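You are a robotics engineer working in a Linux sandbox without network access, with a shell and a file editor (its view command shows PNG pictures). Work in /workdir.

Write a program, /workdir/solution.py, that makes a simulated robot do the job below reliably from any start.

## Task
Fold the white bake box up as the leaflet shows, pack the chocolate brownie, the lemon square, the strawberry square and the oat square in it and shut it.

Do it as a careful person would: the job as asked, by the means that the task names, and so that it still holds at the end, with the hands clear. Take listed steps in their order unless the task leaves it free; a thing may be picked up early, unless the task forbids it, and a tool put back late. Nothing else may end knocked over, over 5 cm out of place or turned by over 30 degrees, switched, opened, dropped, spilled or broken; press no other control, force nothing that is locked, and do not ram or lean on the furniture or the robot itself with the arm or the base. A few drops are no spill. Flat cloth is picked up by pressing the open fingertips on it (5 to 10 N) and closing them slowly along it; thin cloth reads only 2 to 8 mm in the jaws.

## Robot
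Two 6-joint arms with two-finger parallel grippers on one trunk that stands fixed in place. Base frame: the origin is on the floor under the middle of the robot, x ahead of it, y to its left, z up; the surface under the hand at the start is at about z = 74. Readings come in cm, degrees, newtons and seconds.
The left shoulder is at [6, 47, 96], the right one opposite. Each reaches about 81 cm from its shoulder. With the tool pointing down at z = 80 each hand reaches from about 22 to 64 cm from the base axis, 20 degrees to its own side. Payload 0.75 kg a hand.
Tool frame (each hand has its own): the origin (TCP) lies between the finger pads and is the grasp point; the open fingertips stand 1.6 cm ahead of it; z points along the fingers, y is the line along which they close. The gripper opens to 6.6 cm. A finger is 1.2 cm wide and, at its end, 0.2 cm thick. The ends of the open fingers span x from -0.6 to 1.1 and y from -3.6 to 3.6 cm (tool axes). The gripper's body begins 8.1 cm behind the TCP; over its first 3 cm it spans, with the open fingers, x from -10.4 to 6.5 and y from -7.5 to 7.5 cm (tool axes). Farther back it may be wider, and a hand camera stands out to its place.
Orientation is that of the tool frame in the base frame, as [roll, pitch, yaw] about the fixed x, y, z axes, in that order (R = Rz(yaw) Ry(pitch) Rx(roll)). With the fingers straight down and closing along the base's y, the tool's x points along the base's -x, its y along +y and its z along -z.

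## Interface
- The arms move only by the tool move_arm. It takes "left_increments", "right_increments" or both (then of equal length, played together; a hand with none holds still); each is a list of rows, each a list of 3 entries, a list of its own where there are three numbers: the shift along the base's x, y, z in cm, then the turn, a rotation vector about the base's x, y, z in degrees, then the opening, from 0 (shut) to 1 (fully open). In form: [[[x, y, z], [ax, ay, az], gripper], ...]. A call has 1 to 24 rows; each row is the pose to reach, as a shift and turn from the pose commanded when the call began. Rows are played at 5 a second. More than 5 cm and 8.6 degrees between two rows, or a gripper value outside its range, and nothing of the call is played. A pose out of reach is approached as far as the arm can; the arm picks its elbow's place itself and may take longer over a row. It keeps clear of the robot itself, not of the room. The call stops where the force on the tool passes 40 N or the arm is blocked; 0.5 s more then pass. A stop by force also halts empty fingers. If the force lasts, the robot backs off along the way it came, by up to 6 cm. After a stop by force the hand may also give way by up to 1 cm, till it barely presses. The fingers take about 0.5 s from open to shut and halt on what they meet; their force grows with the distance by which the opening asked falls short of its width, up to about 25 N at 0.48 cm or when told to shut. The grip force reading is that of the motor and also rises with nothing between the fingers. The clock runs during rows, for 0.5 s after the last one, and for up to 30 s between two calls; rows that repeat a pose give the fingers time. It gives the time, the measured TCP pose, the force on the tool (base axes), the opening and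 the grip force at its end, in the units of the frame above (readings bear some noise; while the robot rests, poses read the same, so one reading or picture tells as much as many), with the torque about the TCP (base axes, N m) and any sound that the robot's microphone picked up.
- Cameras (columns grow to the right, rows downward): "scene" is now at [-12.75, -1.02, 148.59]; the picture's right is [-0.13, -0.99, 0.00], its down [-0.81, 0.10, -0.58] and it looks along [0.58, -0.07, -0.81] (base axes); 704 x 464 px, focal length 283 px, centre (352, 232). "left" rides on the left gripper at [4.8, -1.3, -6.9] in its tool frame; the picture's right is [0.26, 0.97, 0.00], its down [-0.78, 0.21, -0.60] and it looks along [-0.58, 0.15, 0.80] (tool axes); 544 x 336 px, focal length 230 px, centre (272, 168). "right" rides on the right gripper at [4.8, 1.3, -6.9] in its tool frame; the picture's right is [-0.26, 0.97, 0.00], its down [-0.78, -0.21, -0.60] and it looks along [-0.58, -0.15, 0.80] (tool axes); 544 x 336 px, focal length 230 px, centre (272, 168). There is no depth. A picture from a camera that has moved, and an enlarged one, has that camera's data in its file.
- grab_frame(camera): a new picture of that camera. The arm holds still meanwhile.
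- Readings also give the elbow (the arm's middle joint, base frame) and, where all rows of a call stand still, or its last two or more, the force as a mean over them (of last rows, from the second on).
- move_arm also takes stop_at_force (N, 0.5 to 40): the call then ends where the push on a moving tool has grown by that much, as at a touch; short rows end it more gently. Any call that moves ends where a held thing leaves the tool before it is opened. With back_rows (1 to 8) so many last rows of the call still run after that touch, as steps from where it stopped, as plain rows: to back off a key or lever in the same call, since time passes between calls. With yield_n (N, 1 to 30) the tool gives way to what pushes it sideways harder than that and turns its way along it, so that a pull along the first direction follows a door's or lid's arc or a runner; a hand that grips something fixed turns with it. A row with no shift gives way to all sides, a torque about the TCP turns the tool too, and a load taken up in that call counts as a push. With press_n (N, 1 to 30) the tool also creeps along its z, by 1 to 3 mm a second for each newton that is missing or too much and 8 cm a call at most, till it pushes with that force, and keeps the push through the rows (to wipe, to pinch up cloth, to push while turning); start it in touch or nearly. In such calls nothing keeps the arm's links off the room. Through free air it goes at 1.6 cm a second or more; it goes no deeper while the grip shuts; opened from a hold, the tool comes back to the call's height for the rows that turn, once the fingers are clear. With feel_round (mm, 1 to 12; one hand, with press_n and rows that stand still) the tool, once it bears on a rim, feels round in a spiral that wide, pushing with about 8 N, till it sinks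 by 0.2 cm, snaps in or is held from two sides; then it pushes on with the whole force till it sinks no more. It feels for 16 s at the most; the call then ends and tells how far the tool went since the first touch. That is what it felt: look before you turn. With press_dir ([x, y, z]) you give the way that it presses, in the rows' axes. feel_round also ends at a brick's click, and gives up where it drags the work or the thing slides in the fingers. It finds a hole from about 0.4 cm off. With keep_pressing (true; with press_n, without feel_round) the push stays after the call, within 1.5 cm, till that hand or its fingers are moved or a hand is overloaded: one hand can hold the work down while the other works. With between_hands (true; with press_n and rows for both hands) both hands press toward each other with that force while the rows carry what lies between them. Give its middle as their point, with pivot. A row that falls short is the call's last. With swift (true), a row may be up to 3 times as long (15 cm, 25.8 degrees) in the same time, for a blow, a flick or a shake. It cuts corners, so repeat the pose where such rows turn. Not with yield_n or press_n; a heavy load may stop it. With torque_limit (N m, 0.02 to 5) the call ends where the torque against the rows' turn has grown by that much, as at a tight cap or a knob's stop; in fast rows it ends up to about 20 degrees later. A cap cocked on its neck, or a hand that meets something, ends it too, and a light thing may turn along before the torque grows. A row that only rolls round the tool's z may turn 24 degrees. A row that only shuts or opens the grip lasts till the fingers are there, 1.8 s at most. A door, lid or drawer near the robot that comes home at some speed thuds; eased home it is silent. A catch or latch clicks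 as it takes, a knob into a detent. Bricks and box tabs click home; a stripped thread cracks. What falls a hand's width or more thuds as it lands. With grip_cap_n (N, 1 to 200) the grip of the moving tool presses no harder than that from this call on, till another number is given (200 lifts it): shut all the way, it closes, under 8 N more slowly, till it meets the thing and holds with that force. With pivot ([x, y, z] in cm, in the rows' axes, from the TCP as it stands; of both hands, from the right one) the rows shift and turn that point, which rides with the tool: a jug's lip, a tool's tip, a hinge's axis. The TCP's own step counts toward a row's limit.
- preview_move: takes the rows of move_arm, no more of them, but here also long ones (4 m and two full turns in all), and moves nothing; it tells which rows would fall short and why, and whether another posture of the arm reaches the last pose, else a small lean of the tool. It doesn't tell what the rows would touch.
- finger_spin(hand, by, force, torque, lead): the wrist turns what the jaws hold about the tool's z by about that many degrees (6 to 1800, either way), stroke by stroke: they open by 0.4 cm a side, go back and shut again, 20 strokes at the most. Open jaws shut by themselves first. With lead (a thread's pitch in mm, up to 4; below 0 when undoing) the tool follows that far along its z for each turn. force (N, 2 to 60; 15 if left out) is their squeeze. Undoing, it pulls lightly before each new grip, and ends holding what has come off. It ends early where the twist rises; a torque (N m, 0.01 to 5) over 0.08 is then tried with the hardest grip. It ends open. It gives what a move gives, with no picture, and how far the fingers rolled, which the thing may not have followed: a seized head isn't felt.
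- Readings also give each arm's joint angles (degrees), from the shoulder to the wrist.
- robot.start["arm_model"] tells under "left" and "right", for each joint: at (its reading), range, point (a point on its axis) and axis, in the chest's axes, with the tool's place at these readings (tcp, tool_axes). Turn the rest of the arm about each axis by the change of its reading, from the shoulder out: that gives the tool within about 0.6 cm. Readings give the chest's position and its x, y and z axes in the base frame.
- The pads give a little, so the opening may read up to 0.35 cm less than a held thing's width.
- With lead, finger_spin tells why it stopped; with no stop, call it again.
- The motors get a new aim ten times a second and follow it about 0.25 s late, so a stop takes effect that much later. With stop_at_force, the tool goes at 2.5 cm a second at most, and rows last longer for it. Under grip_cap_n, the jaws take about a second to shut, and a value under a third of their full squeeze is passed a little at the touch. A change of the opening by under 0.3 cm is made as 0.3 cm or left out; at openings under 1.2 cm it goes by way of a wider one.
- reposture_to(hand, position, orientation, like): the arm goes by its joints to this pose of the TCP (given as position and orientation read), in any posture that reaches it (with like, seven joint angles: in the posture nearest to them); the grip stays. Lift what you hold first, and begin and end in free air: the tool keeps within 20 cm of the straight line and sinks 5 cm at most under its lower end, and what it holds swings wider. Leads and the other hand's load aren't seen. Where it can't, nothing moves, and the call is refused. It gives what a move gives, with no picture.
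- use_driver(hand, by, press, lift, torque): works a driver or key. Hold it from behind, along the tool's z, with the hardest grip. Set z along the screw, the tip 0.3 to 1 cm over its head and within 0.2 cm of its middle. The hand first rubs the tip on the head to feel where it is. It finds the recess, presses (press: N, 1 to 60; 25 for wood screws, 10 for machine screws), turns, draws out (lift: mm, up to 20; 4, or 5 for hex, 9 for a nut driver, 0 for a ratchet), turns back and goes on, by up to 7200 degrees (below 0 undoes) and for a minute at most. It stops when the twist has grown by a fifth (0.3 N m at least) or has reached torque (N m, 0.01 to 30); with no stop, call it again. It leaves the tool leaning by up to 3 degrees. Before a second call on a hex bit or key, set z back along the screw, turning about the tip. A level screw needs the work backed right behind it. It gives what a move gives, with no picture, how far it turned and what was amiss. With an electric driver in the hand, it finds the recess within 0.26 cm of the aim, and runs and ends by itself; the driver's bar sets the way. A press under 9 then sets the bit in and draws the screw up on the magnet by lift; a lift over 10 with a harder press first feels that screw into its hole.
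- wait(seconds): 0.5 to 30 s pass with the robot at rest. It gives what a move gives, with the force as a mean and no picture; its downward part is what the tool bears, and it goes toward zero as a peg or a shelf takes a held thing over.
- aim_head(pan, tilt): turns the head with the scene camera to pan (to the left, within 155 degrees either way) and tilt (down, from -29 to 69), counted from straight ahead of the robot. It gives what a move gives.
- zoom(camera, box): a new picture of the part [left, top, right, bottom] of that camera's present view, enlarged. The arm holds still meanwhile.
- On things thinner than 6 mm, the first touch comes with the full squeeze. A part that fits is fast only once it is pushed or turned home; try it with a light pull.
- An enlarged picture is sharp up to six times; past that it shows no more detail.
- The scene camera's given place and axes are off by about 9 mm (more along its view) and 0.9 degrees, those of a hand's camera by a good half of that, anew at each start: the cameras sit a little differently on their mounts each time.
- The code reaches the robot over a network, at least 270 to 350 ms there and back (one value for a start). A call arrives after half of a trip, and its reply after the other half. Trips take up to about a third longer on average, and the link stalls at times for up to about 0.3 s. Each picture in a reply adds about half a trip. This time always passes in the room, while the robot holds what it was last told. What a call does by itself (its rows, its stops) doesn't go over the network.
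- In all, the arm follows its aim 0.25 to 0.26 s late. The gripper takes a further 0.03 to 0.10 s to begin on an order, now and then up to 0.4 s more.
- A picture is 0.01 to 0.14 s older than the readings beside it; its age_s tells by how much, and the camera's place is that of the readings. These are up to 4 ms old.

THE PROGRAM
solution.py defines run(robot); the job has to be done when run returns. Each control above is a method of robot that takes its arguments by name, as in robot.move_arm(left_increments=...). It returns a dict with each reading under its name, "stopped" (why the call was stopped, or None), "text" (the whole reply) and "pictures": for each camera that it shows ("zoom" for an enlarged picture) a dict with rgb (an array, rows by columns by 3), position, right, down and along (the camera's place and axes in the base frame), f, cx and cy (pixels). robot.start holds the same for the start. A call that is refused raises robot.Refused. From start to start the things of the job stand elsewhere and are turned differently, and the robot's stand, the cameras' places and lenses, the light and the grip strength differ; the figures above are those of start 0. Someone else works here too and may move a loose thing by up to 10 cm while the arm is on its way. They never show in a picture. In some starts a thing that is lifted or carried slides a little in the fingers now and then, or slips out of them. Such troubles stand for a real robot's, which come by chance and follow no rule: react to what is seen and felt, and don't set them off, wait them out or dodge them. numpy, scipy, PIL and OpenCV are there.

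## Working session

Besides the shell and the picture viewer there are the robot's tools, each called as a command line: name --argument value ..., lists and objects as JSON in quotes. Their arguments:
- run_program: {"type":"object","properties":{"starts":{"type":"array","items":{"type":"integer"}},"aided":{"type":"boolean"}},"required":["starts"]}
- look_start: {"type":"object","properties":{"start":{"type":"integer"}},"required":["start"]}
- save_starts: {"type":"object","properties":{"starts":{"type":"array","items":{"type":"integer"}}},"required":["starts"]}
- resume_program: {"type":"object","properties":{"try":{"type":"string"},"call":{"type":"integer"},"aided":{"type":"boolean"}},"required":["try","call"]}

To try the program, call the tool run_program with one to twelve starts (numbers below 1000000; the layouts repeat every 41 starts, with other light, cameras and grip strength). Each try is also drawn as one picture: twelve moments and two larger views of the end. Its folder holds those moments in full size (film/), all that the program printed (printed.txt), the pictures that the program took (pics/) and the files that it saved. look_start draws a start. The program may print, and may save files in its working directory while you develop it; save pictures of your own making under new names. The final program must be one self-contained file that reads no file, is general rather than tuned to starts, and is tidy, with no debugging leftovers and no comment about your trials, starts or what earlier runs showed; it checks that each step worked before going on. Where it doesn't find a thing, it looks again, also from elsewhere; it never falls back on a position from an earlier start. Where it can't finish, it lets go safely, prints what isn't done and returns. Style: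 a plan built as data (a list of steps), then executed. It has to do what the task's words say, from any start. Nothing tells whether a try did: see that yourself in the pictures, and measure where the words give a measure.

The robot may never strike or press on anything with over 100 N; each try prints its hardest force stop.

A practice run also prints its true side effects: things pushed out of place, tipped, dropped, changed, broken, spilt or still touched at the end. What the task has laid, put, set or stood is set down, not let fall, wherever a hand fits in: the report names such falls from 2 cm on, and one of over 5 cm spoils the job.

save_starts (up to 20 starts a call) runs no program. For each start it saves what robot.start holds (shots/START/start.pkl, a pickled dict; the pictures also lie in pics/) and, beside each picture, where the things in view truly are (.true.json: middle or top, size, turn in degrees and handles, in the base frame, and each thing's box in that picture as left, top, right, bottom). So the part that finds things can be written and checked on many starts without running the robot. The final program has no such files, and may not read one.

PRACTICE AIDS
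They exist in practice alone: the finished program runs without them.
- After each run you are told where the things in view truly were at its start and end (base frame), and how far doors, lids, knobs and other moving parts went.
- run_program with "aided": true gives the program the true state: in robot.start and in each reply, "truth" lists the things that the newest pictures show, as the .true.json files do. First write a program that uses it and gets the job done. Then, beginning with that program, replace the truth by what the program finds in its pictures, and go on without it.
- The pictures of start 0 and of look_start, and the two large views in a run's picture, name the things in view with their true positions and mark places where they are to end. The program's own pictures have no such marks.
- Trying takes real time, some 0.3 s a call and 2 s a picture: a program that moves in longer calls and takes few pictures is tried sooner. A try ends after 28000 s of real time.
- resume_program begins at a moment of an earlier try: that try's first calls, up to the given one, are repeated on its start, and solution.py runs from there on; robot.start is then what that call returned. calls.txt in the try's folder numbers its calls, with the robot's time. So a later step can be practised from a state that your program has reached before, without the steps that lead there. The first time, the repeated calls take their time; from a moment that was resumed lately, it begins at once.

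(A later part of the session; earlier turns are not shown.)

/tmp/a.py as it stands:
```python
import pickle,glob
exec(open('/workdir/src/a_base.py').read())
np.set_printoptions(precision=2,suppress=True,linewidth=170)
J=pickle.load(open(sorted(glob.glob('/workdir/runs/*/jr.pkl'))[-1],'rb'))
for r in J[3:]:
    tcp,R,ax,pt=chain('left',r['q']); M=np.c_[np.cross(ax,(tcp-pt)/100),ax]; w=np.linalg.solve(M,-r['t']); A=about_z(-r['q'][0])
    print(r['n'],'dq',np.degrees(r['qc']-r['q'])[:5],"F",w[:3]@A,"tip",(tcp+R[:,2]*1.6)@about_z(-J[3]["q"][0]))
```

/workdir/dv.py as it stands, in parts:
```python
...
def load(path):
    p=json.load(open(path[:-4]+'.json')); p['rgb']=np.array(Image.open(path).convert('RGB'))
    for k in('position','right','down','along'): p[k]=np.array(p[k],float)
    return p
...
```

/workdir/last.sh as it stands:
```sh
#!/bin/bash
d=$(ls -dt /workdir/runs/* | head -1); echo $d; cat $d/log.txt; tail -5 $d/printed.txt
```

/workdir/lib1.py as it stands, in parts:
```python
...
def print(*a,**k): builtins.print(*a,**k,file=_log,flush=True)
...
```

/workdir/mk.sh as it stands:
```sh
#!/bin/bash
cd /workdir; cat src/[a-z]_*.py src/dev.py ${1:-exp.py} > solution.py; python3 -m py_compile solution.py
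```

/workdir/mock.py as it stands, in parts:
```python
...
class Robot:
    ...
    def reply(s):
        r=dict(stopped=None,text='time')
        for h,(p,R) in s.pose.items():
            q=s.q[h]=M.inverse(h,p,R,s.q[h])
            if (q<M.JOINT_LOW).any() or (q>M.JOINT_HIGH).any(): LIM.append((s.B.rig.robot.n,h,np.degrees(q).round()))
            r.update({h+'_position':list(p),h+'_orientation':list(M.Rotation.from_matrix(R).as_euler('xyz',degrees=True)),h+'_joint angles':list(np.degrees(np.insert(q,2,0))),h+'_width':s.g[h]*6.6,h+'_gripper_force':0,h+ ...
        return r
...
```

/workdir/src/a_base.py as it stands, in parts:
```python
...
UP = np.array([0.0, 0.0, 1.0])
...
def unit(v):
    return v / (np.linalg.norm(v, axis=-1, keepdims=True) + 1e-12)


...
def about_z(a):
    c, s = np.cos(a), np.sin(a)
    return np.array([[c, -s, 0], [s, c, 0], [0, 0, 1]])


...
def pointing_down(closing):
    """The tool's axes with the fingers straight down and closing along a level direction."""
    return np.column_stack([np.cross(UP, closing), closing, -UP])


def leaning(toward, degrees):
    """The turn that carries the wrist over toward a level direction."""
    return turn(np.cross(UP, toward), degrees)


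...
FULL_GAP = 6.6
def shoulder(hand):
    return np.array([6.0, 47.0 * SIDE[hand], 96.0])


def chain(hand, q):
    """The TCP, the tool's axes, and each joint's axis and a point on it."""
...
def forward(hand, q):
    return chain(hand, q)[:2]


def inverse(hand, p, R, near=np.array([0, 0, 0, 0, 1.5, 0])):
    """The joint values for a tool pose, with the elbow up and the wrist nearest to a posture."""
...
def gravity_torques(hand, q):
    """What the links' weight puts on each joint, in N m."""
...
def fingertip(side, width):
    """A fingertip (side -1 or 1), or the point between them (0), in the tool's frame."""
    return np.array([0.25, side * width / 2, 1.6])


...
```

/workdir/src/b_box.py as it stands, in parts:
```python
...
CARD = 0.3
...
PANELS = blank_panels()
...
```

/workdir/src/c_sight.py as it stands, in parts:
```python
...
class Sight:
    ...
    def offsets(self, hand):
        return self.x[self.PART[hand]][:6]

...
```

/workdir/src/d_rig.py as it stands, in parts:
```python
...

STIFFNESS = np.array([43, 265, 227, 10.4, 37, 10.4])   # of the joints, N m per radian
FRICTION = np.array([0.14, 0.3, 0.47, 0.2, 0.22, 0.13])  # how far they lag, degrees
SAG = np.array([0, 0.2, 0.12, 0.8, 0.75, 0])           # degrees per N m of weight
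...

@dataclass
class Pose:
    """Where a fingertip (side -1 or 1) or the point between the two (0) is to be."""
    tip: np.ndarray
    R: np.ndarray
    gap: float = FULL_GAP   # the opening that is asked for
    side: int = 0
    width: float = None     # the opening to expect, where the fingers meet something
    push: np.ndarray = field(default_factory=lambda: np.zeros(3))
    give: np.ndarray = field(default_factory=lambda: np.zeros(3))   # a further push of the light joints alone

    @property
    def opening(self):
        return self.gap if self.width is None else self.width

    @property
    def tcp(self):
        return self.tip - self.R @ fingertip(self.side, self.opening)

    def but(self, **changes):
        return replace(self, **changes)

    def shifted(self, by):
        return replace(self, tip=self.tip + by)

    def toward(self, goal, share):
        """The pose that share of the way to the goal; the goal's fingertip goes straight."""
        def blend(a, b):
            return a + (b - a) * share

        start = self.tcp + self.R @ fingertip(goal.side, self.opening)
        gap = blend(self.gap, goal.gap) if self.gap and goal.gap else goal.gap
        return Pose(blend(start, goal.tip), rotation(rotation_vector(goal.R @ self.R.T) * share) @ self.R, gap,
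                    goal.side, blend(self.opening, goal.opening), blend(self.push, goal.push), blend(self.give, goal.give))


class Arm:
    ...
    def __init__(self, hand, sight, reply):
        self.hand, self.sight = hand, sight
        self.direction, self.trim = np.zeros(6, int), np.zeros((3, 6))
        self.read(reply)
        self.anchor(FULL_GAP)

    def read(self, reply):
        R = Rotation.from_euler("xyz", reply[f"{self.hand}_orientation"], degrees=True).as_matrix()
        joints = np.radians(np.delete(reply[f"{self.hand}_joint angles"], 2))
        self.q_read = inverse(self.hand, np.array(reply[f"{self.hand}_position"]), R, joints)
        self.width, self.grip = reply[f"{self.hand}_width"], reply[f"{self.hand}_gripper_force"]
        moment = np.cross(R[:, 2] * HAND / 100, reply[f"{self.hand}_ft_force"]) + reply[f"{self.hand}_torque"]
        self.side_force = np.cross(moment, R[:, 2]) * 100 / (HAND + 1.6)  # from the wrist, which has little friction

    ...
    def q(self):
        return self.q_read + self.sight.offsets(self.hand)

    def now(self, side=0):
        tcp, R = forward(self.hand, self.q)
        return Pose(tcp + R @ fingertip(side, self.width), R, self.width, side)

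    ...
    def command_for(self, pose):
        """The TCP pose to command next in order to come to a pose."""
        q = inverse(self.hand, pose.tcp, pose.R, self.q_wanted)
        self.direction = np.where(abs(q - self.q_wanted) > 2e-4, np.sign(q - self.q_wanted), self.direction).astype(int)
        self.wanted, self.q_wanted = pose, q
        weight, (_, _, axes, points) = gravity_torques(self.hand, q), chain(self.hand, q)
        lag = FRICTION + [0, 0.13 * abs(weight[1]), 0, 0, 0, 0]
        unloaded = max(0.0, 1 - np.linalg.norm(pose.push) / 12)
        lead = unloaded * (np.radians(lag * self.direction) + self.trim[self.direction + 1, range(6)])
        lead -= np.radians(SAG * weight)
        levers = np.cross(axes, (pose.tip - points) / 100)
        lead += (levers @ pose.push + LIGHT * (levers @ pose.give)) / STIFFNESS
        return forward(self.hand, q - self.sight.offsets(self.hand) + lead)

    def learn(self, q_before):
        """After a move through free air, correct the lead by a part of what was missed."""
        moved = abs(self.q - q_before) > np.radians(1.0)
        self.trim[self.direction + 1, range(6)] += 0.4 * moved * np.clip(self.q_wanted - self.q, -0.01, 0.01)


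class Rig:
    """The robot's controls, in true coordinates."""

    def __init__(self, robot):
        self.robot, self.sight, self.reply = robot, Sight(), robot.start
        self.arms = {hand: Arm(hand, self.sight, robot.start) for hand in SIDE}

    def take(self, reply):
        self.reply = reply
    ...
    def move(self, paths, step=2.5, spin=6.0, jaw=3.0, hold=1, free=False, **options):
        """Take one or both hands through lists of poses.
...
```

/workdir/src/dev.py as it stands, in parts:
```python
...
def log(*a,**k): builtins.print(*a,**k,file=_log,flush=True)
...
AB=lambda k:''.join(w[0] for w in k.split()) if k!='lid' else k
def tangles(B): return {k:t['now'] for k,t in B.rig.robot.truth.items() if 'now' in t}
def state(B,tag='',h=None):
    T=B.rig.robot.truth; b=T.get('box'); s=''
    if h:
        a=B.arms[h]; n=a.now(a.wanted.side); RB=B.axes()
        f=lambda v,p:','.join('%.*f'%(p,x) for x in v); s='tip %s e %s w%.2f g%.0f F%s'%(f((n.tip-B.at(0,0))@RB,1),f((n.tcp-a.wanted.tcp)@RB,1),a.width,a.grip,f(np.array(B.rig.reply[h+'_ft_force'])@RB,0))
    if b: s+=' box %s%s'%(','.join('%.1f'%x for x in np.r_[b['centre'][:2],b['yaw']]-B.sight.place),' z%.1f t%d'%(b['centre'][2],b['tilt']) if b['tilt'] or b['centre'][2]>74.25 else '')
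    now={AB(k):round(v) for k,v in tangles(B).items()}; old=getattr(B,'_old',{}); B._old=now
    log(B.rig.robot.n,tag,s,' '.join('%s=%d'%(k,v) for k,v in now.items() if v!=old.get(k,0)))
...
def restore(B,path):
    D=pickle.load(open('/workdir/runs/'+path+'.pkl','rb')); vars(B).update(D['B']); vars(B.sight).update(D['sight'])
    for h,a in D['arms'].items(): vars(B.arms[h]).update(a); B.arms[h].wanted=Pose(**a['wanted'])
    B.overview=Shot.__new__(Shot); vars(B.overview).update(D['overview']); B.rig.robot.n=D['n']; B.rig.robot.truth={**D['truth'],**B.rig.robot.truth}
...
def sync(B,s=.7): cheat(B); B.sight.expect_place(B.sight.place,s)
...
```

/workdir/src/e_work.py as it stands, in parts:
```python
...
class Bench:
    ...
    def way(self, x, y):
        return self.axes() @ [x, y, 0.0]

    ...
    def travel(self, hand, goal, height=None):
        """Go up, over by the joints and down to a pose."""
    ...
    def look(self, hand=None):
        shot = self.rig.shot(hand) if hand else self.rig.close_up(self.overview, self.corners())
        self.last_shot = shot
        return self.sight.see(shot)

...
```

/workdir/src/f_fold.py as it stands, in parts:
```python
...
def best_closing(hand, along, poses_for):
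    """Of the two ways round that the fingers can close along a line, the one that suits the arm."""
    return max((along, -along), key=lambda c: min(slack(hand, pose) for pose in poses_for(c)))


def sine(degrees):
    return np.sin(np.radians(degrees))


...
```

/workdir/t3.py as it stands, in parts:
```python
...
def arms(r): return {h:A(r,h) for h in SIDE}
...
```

resume_program --try "017_start8" --call 60

```text
start 8: the program ran to its end; ended at 219 s after 27 calls; force stops 1, the hardest at 55 N; side effects: none; picture: runs/039_start8/film.png
truly, at the start (base frame, cm): white bake box middle [40.4, 20.9, 74.1], turned -14.0 degrees; chocolate brownie middle [62.3, -30.2, 76.2], turned 37.0 degrees; white bake box inside top [40.4, 21.1, 74.3], turned -14.0 degrees; lemon square middle [57.0, -23.9, 76.2], turned 30.0 degrees; strawberry square middle [53.0, -16.6, 76.2], turned 36.0 degrees; oat square middle [47.8, -10.3, 76.2], turned 32.0 degrees; white bake box front wall middle [37.8, 10.1, 74.1], turned to -0.0 degrees (shut 90.0, open 0.0); white bake box wall top middle [37.1, 7.4, 74.1], turned to -0.0 degrees (shut 90.0, open 0.0); white bake box left front ear middle [27.4, 12.5, 74.1], turned to -0.0 degrees (shut 90.0, open 0.0); white bake box inner wall middle [36.5, 4.7, 74.1], turned to 0.0 degrees (shut 90.0, open 0.0); white bake box left side middle [30.1, 23.4, 74.1], turned to 0.0 degrees (shut 90.0, open 0.0); white bake box right front ear middle [48.1, 7.5, 74.1], turned to -0.0 degrees (shut 90.0, open 0.0); slate board middle [55.0, -20.2, 74.6], turned 34.0 degrees; white bake box right side middle [50.7, 18.4, 74.1], turned to 0.0 degrees (shut 90.0, open 0.0); white bake box back wall middle [43.0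, 31.7, 74.1], turned to -0.0 degrees (shut 90.0, open 0.0); white bake box left back ear middle [32.7, 34.2, 74.1], turned to 0.0 degrees (shut 90.0, open 0.0)
truly, at the end (base frame, cm): white bake box middle [40.4, 20.9, 74.1], turned -14.0 degrees; chocolate brownie middle [62.3, -30.2, 76.2], turned 37.0 degrees; white bake box inside top [40.4, 21.1, 74.3], turned -14.0 degrees; lemon square middle [57.0, -23.9, 76.2], turned 30.0 degrees; strawberry square middle [53.0, -16.6, 76.2], turned 36.0 degrees; oat square middle [47.8, -10.3, 76.2], turned 32.0 degrees; white bake box inner wall middle [36.5, 4.7, 74.1], turned to 0.0 degrees (shut 90.0, open 0.0); white bake box wall top middle [37.1, 7.4, 74.1], turned to -0.0 degrees (shut 90.0, open 0.0); white bake box front wall middle [37.8, 10.1, 74.1], turned to -0.0 degrees (shut 90.0, open 0.0); white bake box left front ear middle [27.4, 12.5, 74.1], turned to -0.0 degrees (shut 90.0, open 0.0); white bake box right front ear middle [48.1, 7.5, 74.1], turned to -0.0 degrees (shut 90.0, open 0.0); white bake box left side middle [30.1, 23.4, 74.1], turned to 0.0 degrees (shut 90.0, open 0.0); white bake box right side middle [50.7, 18.4, 74.1], turned to 0.0 degrees (shut 90.0, open 0.0); slate board middle [55.0, -20.2, 74.6], turned 34.0 degrees; white bake box back wall middle [43.0, 31.7, 74.1], turned to -0.0 degrees (shut 90.0, open 0.0); white bake box left back ear middle [32.7, 34.2, 74.1], turned to 0.0 degrees (shut 90.0, open 0.0)
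truly, parts that move: white bake box front wall turns from 90 (shut) to 0 (open) degrees: -0 at the start, -0 to -0 on the way, -0 at the end; white bake box wall top turns from 90 (shut) to 0 (open) degrees: -0 at the start, -0 to -0 on the way, -0 at the end; white bake box left front ear turns from 90 (shut) to 0 (open) degrees: -0 at the start, -0 to -0 on the way, -0 at the end; white bake box inner wall turns from 90 (shut) to 0 (open) degrees: 0 at the start, 0 to 0 on the way, 0 at the end; white bake box left side turns from 90 (shut) to 0 (open) degrees: 0 at the start, 0 to 0 on the way, 0 at the end; white bake box right front ear turns from 90 (shut) to 0 (open) degrees: -0 at the start, -0 to -0 on the way, -0 at the end; white bake box right side turns from 90 (shut) to 0 (open) degrees: 0 at the start, 0 to 0 on the way, 0 at the end; white bake box back wall turns from 90 (shut) to 0 (open) degrees: -0 at the start, -0 to -0 on the way, -0 at the end
```

```bash
cd /workdir; ./last.sh | cut -c1-250 | head -10; python3 /tmp/a.py
```

```text
/workdir/runs/039_start8
  !! 87 stops so far: 1, the hardest at 55 N stopped in row 3 (left hand): the force on the tool passed its limit at 55 N (the readings are from after the stop); the commanded pose is now the measured one
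Traceback (most recent call last): | File "solution.py", line 987, in run | File "solution.py", line 1012, in main | File "solution.py", line 1008, in go | File "solution.py", line 995, in _p | File "solution.py", line 684, in play | t 55 N (the read
87 crash  box 0.6,-0.0,-0.3 
64 dq [-0.12  2.49  1.13 -0.44  0.03] F [ 3.41 -1.5  27.5 ] tip [16.76 27.94 73.86]
65 dq [0.81 2.53 1.05 0.28 0.1 ] F [ 7.22  2.8  30.8 ] tip [16.75 27.91 73.86]
66 dq [1.73 2.62 0.86 1.02 0.35] F [ 8.54  8.05 29.4 ] tip [16.75 27.89 73.85]
67 dq [2.58 2.62 0.83 1.84 0.39] F [ 6.18 12.81 29.2 ] tip [16.75 27.83 73.84]
68 dq [0.46 2.69 0.74 1.13 0.47] F [ 3.86  4.03 29.2 ] tip [16.74 27.86 73.86]
69 dq [-1.27  2.76  0.61 -0.61  0.59] F [ 5.88 -5.23 28.2 ] tip [16.75 27.93 73.88]
70 dq [-2.2   2.78  0.6  -1.31  0.56] F [  5.68 -10.71  27.4 ] tip [16.75 27.96 73.9 ]
71 dq [-3.06  2.76  0.59 -2.14  0.58] F [  0.8  -14.98  25.1 ] tip [16.76 28.02 73.89]
72 dq [-0.96  2.62  0.85 -1.35  0.28] F [ 1.1  -6.66 21.2 ] tip [16.74 27.98 73.87]
73 dq [-0.09  2.66  0.82 -0.52  0.29] F [ 7.49 -1.42 27.5 ] tip [16.73 27.94 73.88]
74 dq [0.51 2.7  0.72 0.71 0.42] F [ 1.6   3.12 25.4 ] tip [16.76 27.94 73.9 ]
75 dq [1.34 2.59 0.85 1.21 0.33] F [ 4.54  7.65 23.3 ] tip [16.82 27.92 73.92]
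76 dq [2.1  2.53 0.88 2.03 0.22] F [ 3.41 12.97 24.5 ] tip [16.85 27.94 73.96]
77 dq [ 0.76  2.6   0.89 -0.01  0.25] F [ 1.76  1.98 24.8 ] tip [16.78 27.94 73.9 ]
78 dq [-0.92  2.41  1.25 -1.27 -0.2 ] F [-2.24 -6.08 24.2 ] tip [16.71 27.89 73.83]
79 dq [-1.7   2.41  1.19 -2.07 -0.2 ] F [ -0.47 -11.22  26.3 ] tip [16.68 27.86 73.82]
80 dq [-2.57  2.36  1.13 -2.63 -0.15] F [  3.74 -16.02  28.1 ] tip [16.68 27.83 73.78]
81 dq [-1.26  2.52  1.01 -0.31  0.03] F [ 2.7  -5.47 25.2 ] tip [16.69 27.88 73.83]
82 dq [-0.35  2.55  1.03  0.15  0.12] F [ 6.81 -1.58 29.2 ] tip [16.75 27.91 73.87]
83 dq [-0.34  2.54  1.05  0.11  1.42] F [ 9.92 -1.16 18.3 ] tip [16.68 27.91 73.87]
84 dq [-0.19  2.48  1.15 -0.22  1.71] F [13.68 -0.46 18.1 ] tip [16.27 27.94 73.85]
85 dq [-0.18  2.49  1.1  -0.1   1.98] F [16.82 -0.42 19.3 ] tip [15.78 27.98 73.84]
86 dq [-0.2   2.52  1.01  0.03 -0.87] F [ 0.53 -1.69 33.2 ] tip [15.79 28.   73.82]
87 dq [ 0. -0.  0.  0.  0.] F [-0.06  0.5   0.4 ] tip [15.8  28.16 73.91]
```

```bash
cd /workdir
sed -i 's/STIFFNESS = np.array(\[43, 265, 227, 10.4, 37, 10.4\])/STIFFNESS = np.array([155, 286, 430, 68, 76, 40])/' src/d_rig.py
cat > exp.py <<'EOF'
def main(B):
    restore(B,'017_start8/cal'); h='left'; arm=B.arms[h]
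    for tip,lean in(((32,-1,74),0),((32,-1,74),-35),((41,66,74),0),((41,66,74),-30),((31,66,74),0),((31,66,74),25)):
        rad=unit((np.array(tip)-shoulder(h))*[1,1,0])
        P=Pose(np.array(tip,float),leaning(rad,lean)@pointing_down(np.cross(UP,rad)),0.0); B.travel(h,P.shifted(UP*3)); B.move(h,P,step=1,hold=2)
        with suppress(Trouble):
            for f in(12,19,26,32,24,16,8): B.move(h,P.but(push=-f*UP),hold=3)
        B.move(h,P.shifted(UP*5))
EOF
./mk.sh; python3 mock.py 8 2>&1 | tail -3
cat > /tmp/a.py <<'EOF'
import pickle,glob
exec(open('/workdir/src/a_base.py').read())
np.set_printoptions(precision=2,suppress=True,linewidth=170)
J=pickle.load(open(sorted(glob.glob('/workdir/runs/*/jr.pkl'))[-1],'rb'))
for r in J:
    if r['push'][2]==0: continue
    tcp,R,ax,pt=chain('left',r['q']); M=np.c_[np.cross(ax,(tcp-pt)/100),ax]; w=np.linalg.solve(M,-r['t']); A=about_z(-r['q'][0]); k=[1,2,4]
    if r['push'][2]==-12: print('g',r['g'][k],'lever z',-M[k,2],'r',-(M[:,:3]@A)[k,0])
    print(-r['push'][2],np.degrees(r['qc']-r['q'])[k],(w[:3]@A)[[0,2]].round(0),'%.2f'%(tcp+R[:,2]*1.6)[2])
EOF
```

```text
mock ok; limit rows 44 [(93, 'left', array([ -30.,   17.,  133.,  177.,    2., -171.]))] [93, 94, 95, 96, 97, 98, 99, 100, 101, 102, 103]
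```

resume_program --try "017_start8" --call 60

```text
start 8: the program ran to its end; ended at 240 s after 35 calls; force stops 0; side effects: none; picture: runs/040_start8/film.png
truly, at the start (base frame, cm): white bake box middle [40.4, 20.9, 74.1], turned -14.0 degrees; chocolate brownie middle [62.3, -30.2, 76.2], turned 37.0 degrees; white bake box inside top [40.4, 21.1, 74.3], turned -14.0 degrees; lemon square middle [57.0, -23.9, 76.2], turned 30.0 degrees; strawberry square middle [53.0, -16.6, 76.2], turned 36.0 degrees; oat square middle [47.8, -10.3, 76.2], turned 32.0 degrees; white bake box front wall middle [37.8, 10.1, 74.1], turned to -0.0 degrees (shut 90.0, open 0.0); white bake box wall top middle [37.1, 7.4, 74.1], turned to -0.0 degrees (shut 90.0, open 0.0); white bake box left front ear middle [27.4, 12.5, 74.1], turned to -0.0 degrees (shut 90.0, open 0.0); white bake box inner wall middle [36.5, 4.7, 74.1], turned to 0.0 degrees (shut 90.0, open 0.0); white bake box left side middle [30.1, 23.4, 74.1], turned to 0.0 degrees (shut 90.0, open 0.0); white bake box right front ear middle [48.1, 7.5, 74.1], turned to -0.0 degrees (shut 90.0, open 0.0); slate board middle [55.0, -20.2, 74.6], turned 34.0 degrees; white bake box right side middle [50.7, 18.4, 74.1], turned to 0.0 degrees (shut 90.0, open 0.0); white bake box back wall middle [43.0, 31.7, 74.1], turned to -0.0 degrees (shut 90.0, open 0.0); white bake box left back ear middle [32.7, 34.2, 74.1], turned to 0.0 degrees (shut 90.0, open 0.0)
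truly, at the end (base frame, cm): white bake box middle [40.4, 20.9, 74.1], turned -14.0 degrees; chocolate brownie middle [62.3, -30.2, 76.2], turned 37.0 degrees; white bake box inside top [40.4, 21.1, 74.3], turned -14.0 degrees; lemon square middle [57.0, -23.9, 76.2], turned 30.0 degrees; strawberry square middle [53.0, -16.6, 76.2], turned 36.0 degrees; oat square middle [47.8, -10.3, 76.2], turned 32.0 degrees; white bake box lid flap middle [47.9, 51.9, 74.1], turned to 0.0 degrees (shut 90.0, open 0.0); white bake box left lid wing middle [36.3, 44.6, 74.1], turned to 0.0 degrees (shut 90.0, open 0.0); white bake box lid middle [45.5, 42.0, 74.1], turned to 0.0 degrees (shut 90.0, open 0.0); white bake box right lid wing middle [54.9, 40.1, 74.1], turned to 0.0 degrees (shut 90.0, open 0.0); white bake box left back ear middle [32.7, 34.2, 74.1], turned to 0.0 degrees (shut 90.0, open 0.0); white bake box back wall middle [43.0, 31.7, 74.1], turned to -0.0 degrees (shut 90.0, open 0.0); white bake box right back ear middle [53.3, 29.2, 74.1], turned to 0.0 degrees (shut 90.0, open 0.0); cutlery cup middle [47.7, -78.0, 79.0], turned -90.0 degrees; white bake box left side middle [30.1, 23.4, 74.1], turned to 0.0 degrees (shut 90.0, open 0.0)
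truly, parts that move: white bake box front wall turns from 90 (shut) to 0 (open) degrees: -0 at the start, -0 to -0 on the way, -0 at the end; white bake box wall top turns from 90 (shut) to 0 (open) degrees: -0 at the start, -0 to -0 on the way, -0 at the end; white bake box left front ear turns from 90 (shut) to 0 (open) degrees: -0 at the start, -0 to -0 on the way, -0 at the end; white bake box inner wall turns from 90 (shut) to 0 (open) degrees: 0 at the start, 0 to 0 on the way, 0 at the end; white bake box left side turns from 90 (shut) to 0 (open) degrees: 0 at the start, 0 to 0 on the way, 0 at the end; white bake box right front ear turns from 90 (shut) to 0 (open) degrees: -0 at the start, -0 to -0 on the way, -0 at the end; white bake box right side turns from 90 (shut) to 0 (open) degrees: 0 at the start, 0 to 0 on the way, 0 at the end; white bake box back wall turns from 90 (shut) to 0 (open) degrees: -0 at the start, -0 to -0 on the way, -0 at the end
```

```bash
cd /workdir; ./last.sh | cut -c1-250 | head -10; python3 /tmp/a.py
```

```text
/workdir/runs/040_start8
  !! 95 left hand out of reach, approached as far as the arm can: row 2 (row 2: joint 4 at its end (1 is at the shoulder); short by 0.8 cm and 0.0 degrees)
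Traceback (most recent call last): | File "solution.py", line 987, in run | File "solution.py", line 1006, in main | File "solution.py", line 742, in move | File "solution.py", line 658, in move | File "solution.py", line 995, in _p | File "solution.
95 crash  box 0.6,-0.0,-0.3 
g [ 8.54  3.09 -0.  ] lever z [0.55 0.27 0.01] r [0.2  0.33 0.2 ]
12.0 [-0.33 -0.16 -0.04] [-4.  2.] 73.92
19.0 [ 0.4   0.12 -0.05] [-4. 11.] 73.90
26.0 [1.34 0.02 0.32] [-1. 13.] 73.90
32.0 [2.01 0.17 0.45] [ 4. 25.] 73.89
24.0 [1.   0.16 0.13] [ 1. 18.] 73.89
16.0 [ 0.14 -0.12  0.12] [ 2. 13.] 73.90
8.0 [-0.3  -0.24 -0.02] [-2.  4.] 73.92
g [7.27 2.63 0.47] lever z [0.55 0.31 0.12] r [0.2  0.39 0.16]
12.0 [0.07 0.37 0.84] [5. 7.] 74.83
19.0 [0.83 0.85 1.11] [ 9. 11.] 74.84
26.0 [1.67 1.13 1.3 ] [12. 15.] 74.81
32.0 [2.32 1.49 1.54] [13. 20.] 74.79
24.0 [1.46 1.14 0.81] [ 5. 18.] 74.79
16.0 [0.61 0.73 0.21] [ 2. 14.] 74.81
8.0 [ 0.13  0.05 -0.17] [-4. 12.] 74.81
g [ 6.26  2.2  -0.01] lever z [0.4 0.2 0. ] r [0.2  0.43 0.2 ]
12.0 [-0.25 -0.14 -0.38] [-3.  8.] 73.94
19.0 [ 0.3  -0.01 -0.24] [-3. 15.] 73.92
26.0 [ 0.84  0.17 -0.23] [-2. 19.] 73.91
32.0 [1.38 0.17 0.05] [-2. 25.] 73.90
24.0 [ 0.69  0.12 -0.24] [-2. 18.] 73.91
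16.0 [ 0.09 -0.11 -0.24] [-3. 11.] 73.93
8.0 [-0.2  -0.16 -0.33] [-3.  6.] 73.95
```

```bash
cd /workdir
python3 - <<'EOF'
s=open('/workdir/src/d_rig.py').read()
old=s[s.index("STIFFNESS ="):s.index("\n\n@dataclass\nclass Pose")]
s=s.replace(old,'''STIFFNESS = np.array([155, 286, 450, 68, 76, 40])        # of the joints, N m per radian
FRICTION = np.array([0.14, 0.3, 0.47, 0.2, 0.22, 0.13])  # how far they lag, degrees
''')
s=s.replace("    give: np.ndarray = field(default_factory=lambda: np.zeros(3))   # a further push of the light joints alone\n","").replace(", blend(self.give, goal.give))",")")
old=s[s.index("        q = inverse(self.hand, pose.tcp, pose.R, self.q_wanted)"):s.index("class Rig")]
new='''        q = inverse(self.hand, pose.tcp, pose.R, self.q_wanted)
        reversal = 0.005 if pose.push.any() else 0.0005
        self.direction = np.clip(self.direction + (q - self.q_wanted) / reversal, -1, 1)
        self.wanted, self.q_wanted = pose, q
        weight, (_, _, axes, points) = gravity_torques(self.hand, q), chain(self.hand, q)
        lag = np.radians(FRICTION + [0, 0.13 * abs(weight[1]), 0, 0, 0, 0]) + self.trim[0]
        load = np.cross(axes, (pose.tip - points) / 100) @ pose.push
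        lead = lag * self.direction + self.trim[1] + (load - weight) / STIFFNESS
        return forward(self.hand, q - self.sight.offsets(self.hand) + lead)

    def learn(self, q_before):
        """After a move through free air, correct the lead by a part of what was missed."""
        moved = abs(self.q - q_before) > np.radians(1.0)
        self.trim += 0.15 * moved * np.clip(self.q_wanted - self.q, -0.01, 0.01) * [self.direction, np.ones(6)]

    def side_force(self):
        """The force across the fingers, told from how far the wrist is bent out of its command."""
        q, (tcp, R, axes, points) = self.q_read, chain(self.hand, self.q)
        bent = inverse(self.hand, *self.command, q) - q - np.radians(FRICTION) * self.direction - self.trim[1]
        torques = STIFFNESS * bent + gravity_torques(self.hand, self.q)
        levers = np.cross(axes, (tcp + R @ fingertip(0, 0) - points) / 100)
        return -np.linalg.solve([levers[3], levers[4], R[:, 2]], [torques[3], torques[4], 0])


'''
s=s.replace(old,new).replace("np.zeros(6, int), np.zeros((3, 6))","np.zeros(6), np.zeros((2, 6))")
i=s.index("        moment = np.cross"); j=s.index("\n\n    @property\n    def q(")
s=s[:i]+'        self.force = np.array(reply[f"{self.hand}_ft_force"])'+s[j:]
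open('/workdir/src/d_rig.py','w').write(s)
s=open('/workdir/src/dev.py').read()
s=s.replace("vars(B.arms[h]).update(a); B.arms[h].wanted=Pose(**a['wanted'])","""
        if a['trim'].shape[0]==3: t=a['trim']; a['trim']=np.array([t[2]-t[0],t[2]+t[0]])/2; a['direction']=a['direction']*1.
        a.pop('side_force',0); vars(B.arms[h]).update(a); B.arms[h].wanted=Pose(**a['wanted'])""")
open('/workdir/src/dev.py','w').write(s)
EOF
cat > exp.py <<'EOF'
def trial(B,h,name,lean1,cap,rolls,press=22,inset=None):
    arm=B.arms[h]; length=PANELS[name].length; P=PANELS[name]; inset=inset or (1.3 if length>4.5 else 1.9)
    def geo(): return B.at(*P.crease[:2],CARD),B.way(*P.out[:2])
    middle,out=geo()
    def pose(c,a): return Pose(middle-out*inset+UP*(.2*sine(max(a,0))),leaning(-out,a)@pointing_down(c),FULL_GAP,-int(np.sign(c@out)))
    c=best_closing(h,out,lambda c:[pose(c,a) for a in(0,15,30,42)])
    B.travel(h,pose(c,0).shifted(UP*7))
    sync(B,.5); ok=B.look(h); middle,out=geo(); c=out*np.sign(c@out); st=pose(c,lean1)
    B.move(h,st.shifted(UP*1.5),st.shifted(UP*.1),st.but(push=-press*UP),step=.9,hold=2)
    miss=np.zeros(3)
    def zs():
        n=arm.now(-st.side); z=n.tip[2]-74; a=tangles(B).get(name,0); F=arm.force; i=arm.now(st.side).tip
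        return '\n   a%.1f roll%.1f ov%.2f w%.2f g%.0f x%.2f z%.2f F%.0f,%.0f s%.1f'%(a,np.degrees(np.arcsin(n.R[:,2]@out)),.3+length*sine(a)-z,arm.width,arm.grip,(i-st.tip-miss)@out,i[2]-74,F@out,F[2],arm.side_force()@n.R[:,1]*np.sign(c@out))
    m=[zs()]
    miss=(arm.now(st.side).tip-st.tip)*[1,1,0]; w=length+inset-miss@out
    at=lambda a,w:pose(c,a).shifted(miss).but(push=-press*UP,gap=0,width=w)
    m+=['d%.2f'%(w-length)]
    with suppress(Trouble):
        B.move(h,at(lean1,w),jaw=.3,hold=4,grip_cap_n=cap); m+=[zs()]; w=arm.width
        for a in rolls:
            B.move(h,at(a,w-.35*(a/42)**2),spin=4,hold=0); m+=[zs()]
            if arm.width<w-1.0: break
    log(B.rig.robot.n,AB(name),(cap,press),' '.join(m))
    n=arm.now(st.side); B.move(h,n.but(gap=0,width=arm.width,push=-6*UP),n.but(gap=min(6.6,arm.width+.6)).shifted(UP*.5),n.but(gap=6.6).shifted(UP*3),pose(c,0).shifted(UP*7),jaw=.5)
    state(B,'up')
def main(B):
    restore(B,'017_start8/cal'); h='left'
    for n in('right side','lid flap','right lid wing','left side'): trial(B,h,n,-3.0,9,(6,16,26,38),22)
EOF
./mk.sh; python3 mock.py 8 2>&1 | tail -3
```

```text
mock ok; limit rows 0 [] []
```

resume_program --try "017_start8" --call 60 --aided true

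```text
start 8: the program ran to its end; ended at 245 s after 30 calls; force stops 0; side effects: none; picture: runs/041_start8/film.png
truly, at the start (base frame, cm): white bake box middle [40.4, 20.9, 74.1], turned -14.0 degrees; chocolate brownie middle [62.3, -30.2, 76.2], turned 37.0 degrees; white bake box inside top [40.4, 21.1, 74.3], turned -14.0 degrees; lemon square middle [57.0, -23.9, 76.2], turned 30.0 degrees; strawberry square middle [53.0, -16.6, 76.2], turned 36.0 degrees; oat square middle [47.8, -10.3, 76.2], turned 32.0 degrees; white bake box front wall middle [37.8, 10.1, 74.1], turned to -0.0 degrees (shut 90.0, open 0.0); white bake box wall top middle [37.1, 7.4, 74.1], turned to -0.0 degrees (shut 90.0, open 0.0); white bake box left front ear middle [27.4, 12.5, 74.1], turned to -0.0 degrees (shut 90.0, open 0.0); white bake box inner wall middle [36.5, 4.7, 74.1], turned to 0.0 degrees (shut 90.0, open 0.0); white bake box left side middle [30.1, 23.4, 74.1], turned to 0.0 degrees (shut 90.0, open 0.0); white bake box right front ear middle [48.1, 7.5, 74.1], turned to -0.0 degrees (shut 90.0, open 0.0); slate board middle [55.0, -20.2, 74.6], turned 34.0 degrees; white bake box right side middle [50.7, 18.4, 74.1], turned to 0.0 degrees (shut 90.0, open 0.0); white bake box back wall middle [43.0, 31.7, 74.1], turned to -0.0 degrees (shut 90.0, open 0.0); white bake box left back ear middle [32.7, 34.2, 74.1], turned to 0.0 degrees (shut 90.0, open 0.0)
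truly, at the end (base frame, cm): white bake box middle [40.5, 21.1, 74.2], turned -14.0 degrees; chocolate brownie middle [62.3, -30.2, 76.2], turned 37.0 degrees; white bake box inside top [40.5, 21.3, 74.3], turned -14.0 degrees; lemon square middle [57.0, -23.9, 76.2], turned 30.0 degrees; strawberry square middle [53.0, -16.6, 76.2], turned 36.0 degrees; oat square middle [47.8, -10.3, 76.2], turned 32.0 degrees; white bake box left side middle [30.3, 23.6, 75.1], turned to 21.7 degrees (shut 90.0, open 0.0); white bake box left front ear middle [27.7, 12.6, 75.1], turned to 0.0 degrees (shut 90.0, open 0.0); white bake box left back ear middle [33.0, 34.3, 75.1], turned to 0.0 degrees (shut 90.0, open 0.0); white bake box front wall middle [37.9, 10.3, 74.2], turned to 0.0 degrees (shut 90.0, open 0.0); white bake box back wall middle [43.1, 31.9, 74.2], turned to 0.0 degrees (shut 90.0, open 0.0); white bake box wall top middle [37.2, 7.6, 74.2], turned to 0.0 degrees (shut 90.0, open 0.0); white bake box inner wall middle [36.6, 4.9, 74.2], turned to 0.0 degrees (shut 90.0, open 0.0); white bake box right side middle [50.8, 18.6, 74.2], turned to 0.0 degrees (shut 90.0, open 0.0); white bake box left lid wing middle [36.3, 44.8, 74.2], turned to 0.0 degrees (shut 90.0, open 0.0); white bake box right front ear middle [48.2, 7.7, 74.2], turned to 0.0 degrees (shut 90.0, open 0.0)
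truly, parts that move: white bake box front wall turns from 90 (shut) to 0 (open) degrees: -0 at the start, -0 to -0 on the way, 0 at the end; white bake box wall top turns from 90 (shut) to 0 (open) degrees: -0 at the start, -0 to -0 on the way, 0 at the end; white bake box left front ear turns from 90 (shut) to 0 (open) degrees: -0 at the start, -0 to -0 on the way, 0 at the end; white bake box inner wall turns from 90 (shut) to 0 (open) degrees: 0 at the start, 0 to 0 on the way, 0 at the end; white bake box left side turns from 90 (shut) to 0 (open) degrees: 0 at the start, 0 to 49.4 on the way, 21.7 at the end; white bake box right front ear turns from 90 (shut) to 0 (open) degrees: -0 at the start, -0 to -0 on the way, 0 at the end; white bake box right side turns from 90 (shut) to 0 (open) degrees: 0 at the start, 0 to 0.2 on the way, 0 at the end; white bake box back wall turns from 90 (shut) to 0 (open) degrees: -0 at the start, -0 to -0 on the way, 0 at the end
```

```bash
cd /workdir; ./last.sh | cut -c1-250 | head -40
```

```text
/workdir/runs/041_start8
66 rs (9, 22) 
   a0.0 roll-2.6 ov0.26 w6.40 g0 x0.26 z0.33 F-8,26 s-2.2 d1.04 
   a0.2 roll-2.5 ov0.23 w5.71 g6 x0.31 z0.34 F4,19 s-1.6 
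   a0.0 roll6.0 ov-0.58 w4.55 g0 x0.47 z0.41 F2,3 s0.6
67 up  box 0.6,-0.1,0.1 
72 lf (9, 22) 
   a0.0 roll-2.9 ov0.33 w6.54 g0 x0.05 z0.30 F-4,23 s-4.1 d1.85 
   a0.0 roll-2.8 ov0.30 w6.40 g6 x0.11 z0.31 F2,20 s-3.1 
   a0.9 roll5.8 ov-0.48 w4.87 g1 x0.29 z0.36 F-2,6 s-1.4
73 up  box 0.5,0.3,-0.3 lf=1
79 rlw (9, 22) 
   a0.0 roll-3.0 ov0.27 w6.40 g0 x-0.00 z0.36 F-10,26 s-3.3 d1.90 
   a0.0 roll-2.5 ov0.19 w5.53 g7 x0.43 z0.35 F5,10 s-1.2 
   a11.7 roll6.1 ov0.14 w5.46 g10 x0.24 z0.40 F9,8 s-0.8 
   a0.0 roll15.3 ov-1.10 w3.67 g0 x0.46 z0.43 F-1,7 s2.1
80 up  box 0.6,0.0,0.7 
89 ls (9, 22) 
   a0.0 roll-2.8 ov0.30 w6.51 g0 x0.17 z0.32 F-3,26 s-5.0 d1.13 
   a0.0 roll-2.9 ov0.31 w5.95 g8 x0.20 z0.29 F3,21 s-7.0 
   a11.0 roll6.0 ov0.30 w5.88 g7 x0.22 z0.32 F5,21 s-1.1 
   a23.3 roll16.1 ov0.26 w5.77 g9 x0.21 z0.37 F6,21 s3.6 
   a35.1 roll25.9 ov0.26 w5.67 g10 x0.18 z0.36 F8,22 s6.0 
   a49.4 roll37.9 ov0.26 w5.46 g8 x0.18 z0.37 F10,24 s9.7
90 up  box 0.5,-0.2,-0.6 ls=22
```

```bash
cd /workdir; python3 - <<'EOF'
s=open('/workdir/src/d_rig.py').read()
s=s.replace('''        lag = np.radians(FRICTION + [0, 0.13 * abs(weight[1]), 0, 0, 0, 0]) + self.trim[0]
        load = np.cross(axes, (pose.tip - points) / 100) @ pose.push
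''','''        load = np.cross(axes, (pose.tip - points) / 100) @ pose.push
        lag = np.radians(FRICTION + [0, 0.13 * abs(weight - load)[1], 0, 0, 0, 0]) + self.trim[0]
''')
open('/workdir/src/d_rig.py','w').write(s)
EOF
sed -i 's/grip_cap_n=cap); m+=/grip_cap_n=13); m+=/; s/spin=4,hold=0)/spin=4,hold=0,grip_cap_n=cap)/; s/(6,16,26,38),22)/(6,16,26,38),25)/; s/.right lid wing.,.left side.)/"right lid wing","left lid wing")/' exp.py; ./mk.sh
```

```text
(no output)
```

resume_program --try "017_start8" --call 60 --aided true

```text
start 8: the program ran to its end; ended at 249 s after 33 calls; force stops 0; side effects: none; picture: runs/042_start8/film.png
truly, at the start (base frame, cm): white bake box middle [40.4, 20.9, 74.1], turned -14.0 degrees; chocolate brownie middle [62.3, -30.2, 76.2], turned 37.0 degrees; white bake box inside top [40.4, 21.1, 74.3], turned -14.0 degrees; lemon square middle [57.0, -23.9, 76.2], turned 30.0 degrees; strawberry square middle [53.0, -16.6, 76.2], turned 36.0 degrees; oat square middle [47.8, -10.3, 76.2], turned 32.0 degrees; white bake box front wall middle [37.8, 10.1, 74.1], turned to -0.0 degrees (shut 90.0, open 0.0); white bake box wall top middle [37.1, 7.4, 74.1], turned to -0.0 degrees (shut 90.0, open 0.0); white bake box left front ear middle [27.4, 12.5, 74.1], turned to -0.0 degrees (shut 90.0, open 0.0); white bake box inner wall middle [36.5, 4.7, 74.1], turned to 0.0 degrees (shut 90.0, open 0.0); white bake box left side middle [30.1, 23.4, 74.1], turned to 0.0 degrees (shut 90.0, open 0.0); white bake box right front ear middle [48.1, 7.5, 74.1], turned to -0.0 degrees (shut 90.0, open 0.0); slate board middle [55.0, -20.2, 74.6], turned 34.0 degrees; white bake box right side middle [50.7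, 18.4, 74.1], turned to 0.0 degrees (shut 90.0, open 0.0); white bake box back wall middle [43.0, 31.7, 74.1], turned to -0.0 degrees (shut 90.0, open 0.0); white bake box left back ear middle [32.7, 34.2, 74.1], turned to 0.0 degrees (shut 90.0, open 0.0)
truly, at the end (base frame, cm): white bake box middle [40.1, 20.4, 74.2], turned -15.0 degrees; chocolate brownie middle [62.3, -30.2, 76.2], turned 37.0 degrees; white bake box inside top [40.1, 20.5, 74.3], turned -15.0 degrees; lemon square middle [57.0, -23.9, 76.2], turned 30.0 degrees; strawberry square middle [53.0, -16.6, 76.2], turned 36.0 degrees; oat square middle [47.8, -10.3, 76.2], turned 32.0 degrees; white bake box left lid wing middle [36.6, 44.1, 75.0], turned to 26.6 degrees (shut 90.0, open 0.0); white bake box lid middle [45.6, 41.4, 74.1], turned to 0.1 degrees (shut 90.0, open 0.0); white bake box lid flap middle [48.2, 51.0, 75.0], turned to 23.7 degrees (shut 90.0, open 0.0); white bake box left back ear middle [32.7, 33.8, 74.2], turned to 0.0 degrees (shut 90.0, open 0.0); white bake box back wall middle [42.9, 31.1, 74.2], turned to -0.1 degrees (shut 90.0, open 0.0); white bake box right lid wing middle [55.0, 39.2, 74.2], turned to 0.1 degrees (shut 90.0, open 0.0); white bake box left side middle [29.8, 23.1, 74.2], turned to 0.0 degrees (shut 90.0, open 0.0); white bake box right back ear middle [53.2, 28.4, 74.2], turned to 0.0 degrees (shut 90.0, open 0.0); white bake box right side middle [50.4, 17.7, 74.2], turned to 0.1 degrees (shut 90.0, open 0.0); white bake box left front ear middle [27.0, 12.2, 74.2], turned to 0.0 degrees (shut 90.0, open 0.0)
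truly, parts that move: white bake box front wall turns from 90 (shut) to 0 (open) degrees: -0 at the start, -0 to -0 on the way, 0 at the end; white bake box wall top turns from 90 (shut) to 0 (open) degrees: -0 at the start, -0 to -0 on the way, -0 at the end; white bake box left front ear turns from 90 (shut) to 0 (open) degrees: -0 at the start, -0 to -0 on the way, 0 at the end; white bake box inner wall turns from 90 (shut) to 0 (open) degrees: 0 at the start, 0 to 0 on the way, -0 at the end; white bake box left side turns from 90 (shut) to 0 (open) degrees: 0 at the start, 0 to 0 on the way, 0 at the end; white bake box right front ear turns from 90 (shut) to 0 (open) degrees: -0 at the start, -0 to -0 on the way, 0 at the end; white bake box right side turns from 90 (shut) to 0 (open) degrees: 0 at the start, 0 to 10.1 on the way, 0.1 at the end; white bake box back wall turns from 90 (shut) to 0 (open) degrees: -0 at the start, -0.1 to -0 on the way, -0.1 at the end
```

```bash
cd /workdir; ./last.sh | cut -c1-250 | head -40
```

```text
/workdir/runs/042_start8
67 rs (9, 25) 
   a0.0 roll-2.5 ov0.25 w6.47 g0 x0.20 z0.33 F-4,24 s-1.6 d1.10 
   a0.4 roll-2.2 ov0.22 w5.74 g12 x0.38 z0.34 F4,18 s0.4 
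   a10.1 roll6.5 ov0.12 w5.60 g9 x0.31 z0.39 F9,12 s3.1 
   a0.1 roll15.3 ov-1.21 w4.20 g0 x0.44 z0.41 F-2,14 s1.0
68 up  box 0.2,0.1,0.1 
76 lf (9, 25) 
   a0.0 roll-2.7 ov0.33 w6.58 g0 x0.16 z0.28 F-2,24 s-3.4 d1.74 
   a0.1 roll-2.9 ov0.29 w5.74 g13 x0.17 z0.30 F-0,27 s-5.1 
   a12.8 roll6.0 ov0.28 w5.67 g8 x0.18 z0.34 F3,14 s0.3 
   a27.1 roll15.9 ov0.27 w5.56 g8 x0.16 z0.37 F3,13 s3.9 
   a39.7 roll25.9 ov0.25 w5.21 g7 x0.35 z0.39 F3,18 s9.3 
   a53.6 roll37.3 ov0.24 w4.83 g6 x0.50 z0.43 F5,20 s9.6
77 up  box 0.3,-0.6,0.1 lf=24
83 rlw (9, 25) 
   a0.1 roll-2.7 ov0.26 w6.40 g0 x0.18 z0.36 F-8,24 s-3.5 d1.72 
   a0.1 roll-2.6 ov0.23 w5.49 g13 x0.38 z0.33 F1,17 s-3.6 
   a12.1 roll6.1 ov0.20 w5.42 g8 x0.32 z0.38 F10,10 s-2.3 
   a0.1 roll15.2 ov-1.03 w3.53 g0 x0.49 z0.42 F-0,6 s2.4
84 up  box 0.5,-0.1,0.1 
92 llw (9, 25) 
   a0.1 roll-2.8 ov0.30 w6.47 g0 x0.14 z0.32 F-5,29 s-5.3 d1.76 
   a0.3 roll-2.7 ov0.28 w5.74 g12 x0.22 z0.31 F6,23 s-4.7 
   a13.0 roll6.2 ov0.26 w5.71 g10 x0.22 z0.34 F5,19 s0.3 
   a26.9 roll16.0 ov0.25 w5.56 g6 x0.23 z0.35 F5,19 s2.7 
   a40.5 roll26.0 ov0.19 w5.35 g9 x0.20 z0.39 F9,20 s7.4 
   a56.5 roll38.0 ov0.19 w5.00 g7 x0.25 z0.41 F11,21 s11.6
93 up  box 0.7,-0.1,-1.0 llw=27
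```

```bash
cd /workdir; python3 - <<'EOF'
s=open('/workdir/src/d_rig.py').read()
s=s.replace('''        lead = lag * self.direction +''','''        lag *= np.interp(np.linalg.norm(pose.push), [0, 12], [1, 0.35])
        lead = lag * self.direction +''')
open('/workdir/src/d_rig.py','w').write(s)
EOF
sed -i 's/(6,16,26,38),25)/(6,20,40),26)/; s/.lid flap.,"right lid wing","left lid wing")/"right lid wing","lid flap","left lid wing","left side")/' exp.py; ./mk.sh
```

```text
(no output)
```

resume_program --try "017_start8" --call 60 --aided true

```text
start 8: the program ran to its end; ended at 286 s after 45 calls; force stops 0; side effects: none; picture: runs/043_start8/film.png
truly, at the start (base frame, cm): white bake box middle [40.4, 20.9, 74.1], turned -14.0 degrees; chocolate brownie middle [62.3, -30.2, 76.2], turned 37.0 degrees; white bake box inside top [40.4, 21.1, 74.3], turned -14.0 degrees; lemon square middle [57.0, -23.9, 76.2], turned 30.0 degrees; strawberry square middle [53.0, -16.6, 76.2], turned 36.0 degrees; oat square middle [47.8, -10.3, 76.2], turned 32.0 degrees; white bake box front wall middle [37.8, 10.1, 74.1], turned to -0.0 degrees (shut 90.0, open 0.0); white bake box wall top middle [37.1, 7.4, 74.1], turned to -0.0 degrees (shut 90.0, open 0.0); white bake box left front ear middle [27.4, 12.5, 74.1], turned to -0.0 degrees (shut 90.0, open 0.0); white bake box inner wall middle [36.5, 4.7, 74.1], turned to 0.0 degrees (shut 90.0, open 0.0); white bake box left side middle [30.1, 23.4, 74.1], turned to 0.0 degrees (shut 90.0, open 0.0); white bake box right front ear middle [48.1, 7.5, 74.1], turned to -0.0 degrees (shut 90.0, open 0.0); slate board middle [55.0, -20.2, 74.6], turned 34.0 degrees; white bake box right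 side middle [50.7, 18.4, 74.1], turned to 0.0 degrees (shut 90.0, open 0.0); white bake box back wall middle [43.0, 31.7, 74.1], turned to -0.0 degrees (shut 90.0, open 0.0); white bake box left back ear middle [32.7, 34.2, 74.1], turned to 0.0 degrees (shut 90.0, open 0.0)
truly, at the end (base frame, cm): white bake box middle [40.7, 21.0, 74.2], turned -13.0 degrees; chocolate brownie middle [62.3, -30.2, 76.2], turned 37.0 degrees; white bake box inside top [40.7, 21.1, 74.3], turned -13.0 degrees; lemon square middle [57.0, -23.9, 76.2], turned 30.0 degrees; strawberry square middle [53.0, -16.6, 76.2], turned 36.0 degrees; oat square middle [47.8, -10.3, 76.2], turned 32.0 degrees; white bake box left side middle [30.5, 23.4, 75.1], turned to 21.8 degrees (shut 90.0, open 0.0); white bake box left front ear middle [28.0, 12.4, 75.1], turned to 0.0 degrees (shut 90.0, open 0.0); white bake box left back ear middle [33.1, 34.1, 75.1], turned to 0.0 degrees (shut 90.0, open 0.0); white bake box front wall middle [38.1, 10.1, 74.2], turned to 0.1 degrees (shut 90.0, open 0.0); white bake box back wall middle [43.2, 31.8, 74.1], turned to -0.0 degrees (shut 90.0, open 0.0); white bake box wall top middle [37.5, 7.4, 74.2], turned to 0.0 degrees (shut 90.0, open 0.0); white bake box inner wall middle [36.9, 4.8, 74.2], turned to -0.0 degrees (shut 90.0, open 0.0); white bake box right side middle [51.0, 18.6, 74.4], turned to 5.0 degrees (shut 90.0, open 0.0); white bake box left lid wing middle [36.6, 44.6, 75.0], turned to 26.7 degrees (shut 90.0, open 0.0); white bake box right front ear middle [48.4, 7.6, 74.4], turned to 0.0 degrees (shut 90.0, open 0.0)
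truly, parts that move: white bake box front wall turns from 90 (shut) to 0 (open) degrees: -0 at the start, -0 to 0.1 on the way, 0.1 at the end; white bake box wall top turns from 90 (shut) to 0 (open) degrees: -0 at the start, -0 to -0 on the way, 0 at the end; white bake box left front ear turns from 90 (shut) to 0 (open) degrees: -0 at the start, -0 to -0 on the way, 0 at the end; white bake box inner wall turns from 90 (shut) to 0 (open) degrees: 0 at the start, 0 to 0 on the way, -0 at the end; white bake box left side turns from 90 (shut) to 0 (open) degrees: 0 at the start, 0 to 50.2 on the way, 21.8 at the end; white bake box right front ear turns from 90 (shut) to 0 (open) degrees: -0 at the start, -0 to -0 on the way, 0 at the end; white bake box right side turns from 90 (shut) to 0 (open) degrees: 0 at the start, 0 to 10.7 on the way, 5 at the end; white bake box back wall turns from 90 (shut) to 0 (open) degrees: -0 at the start, -0.1 to -0 on the way, -0 at the end
```

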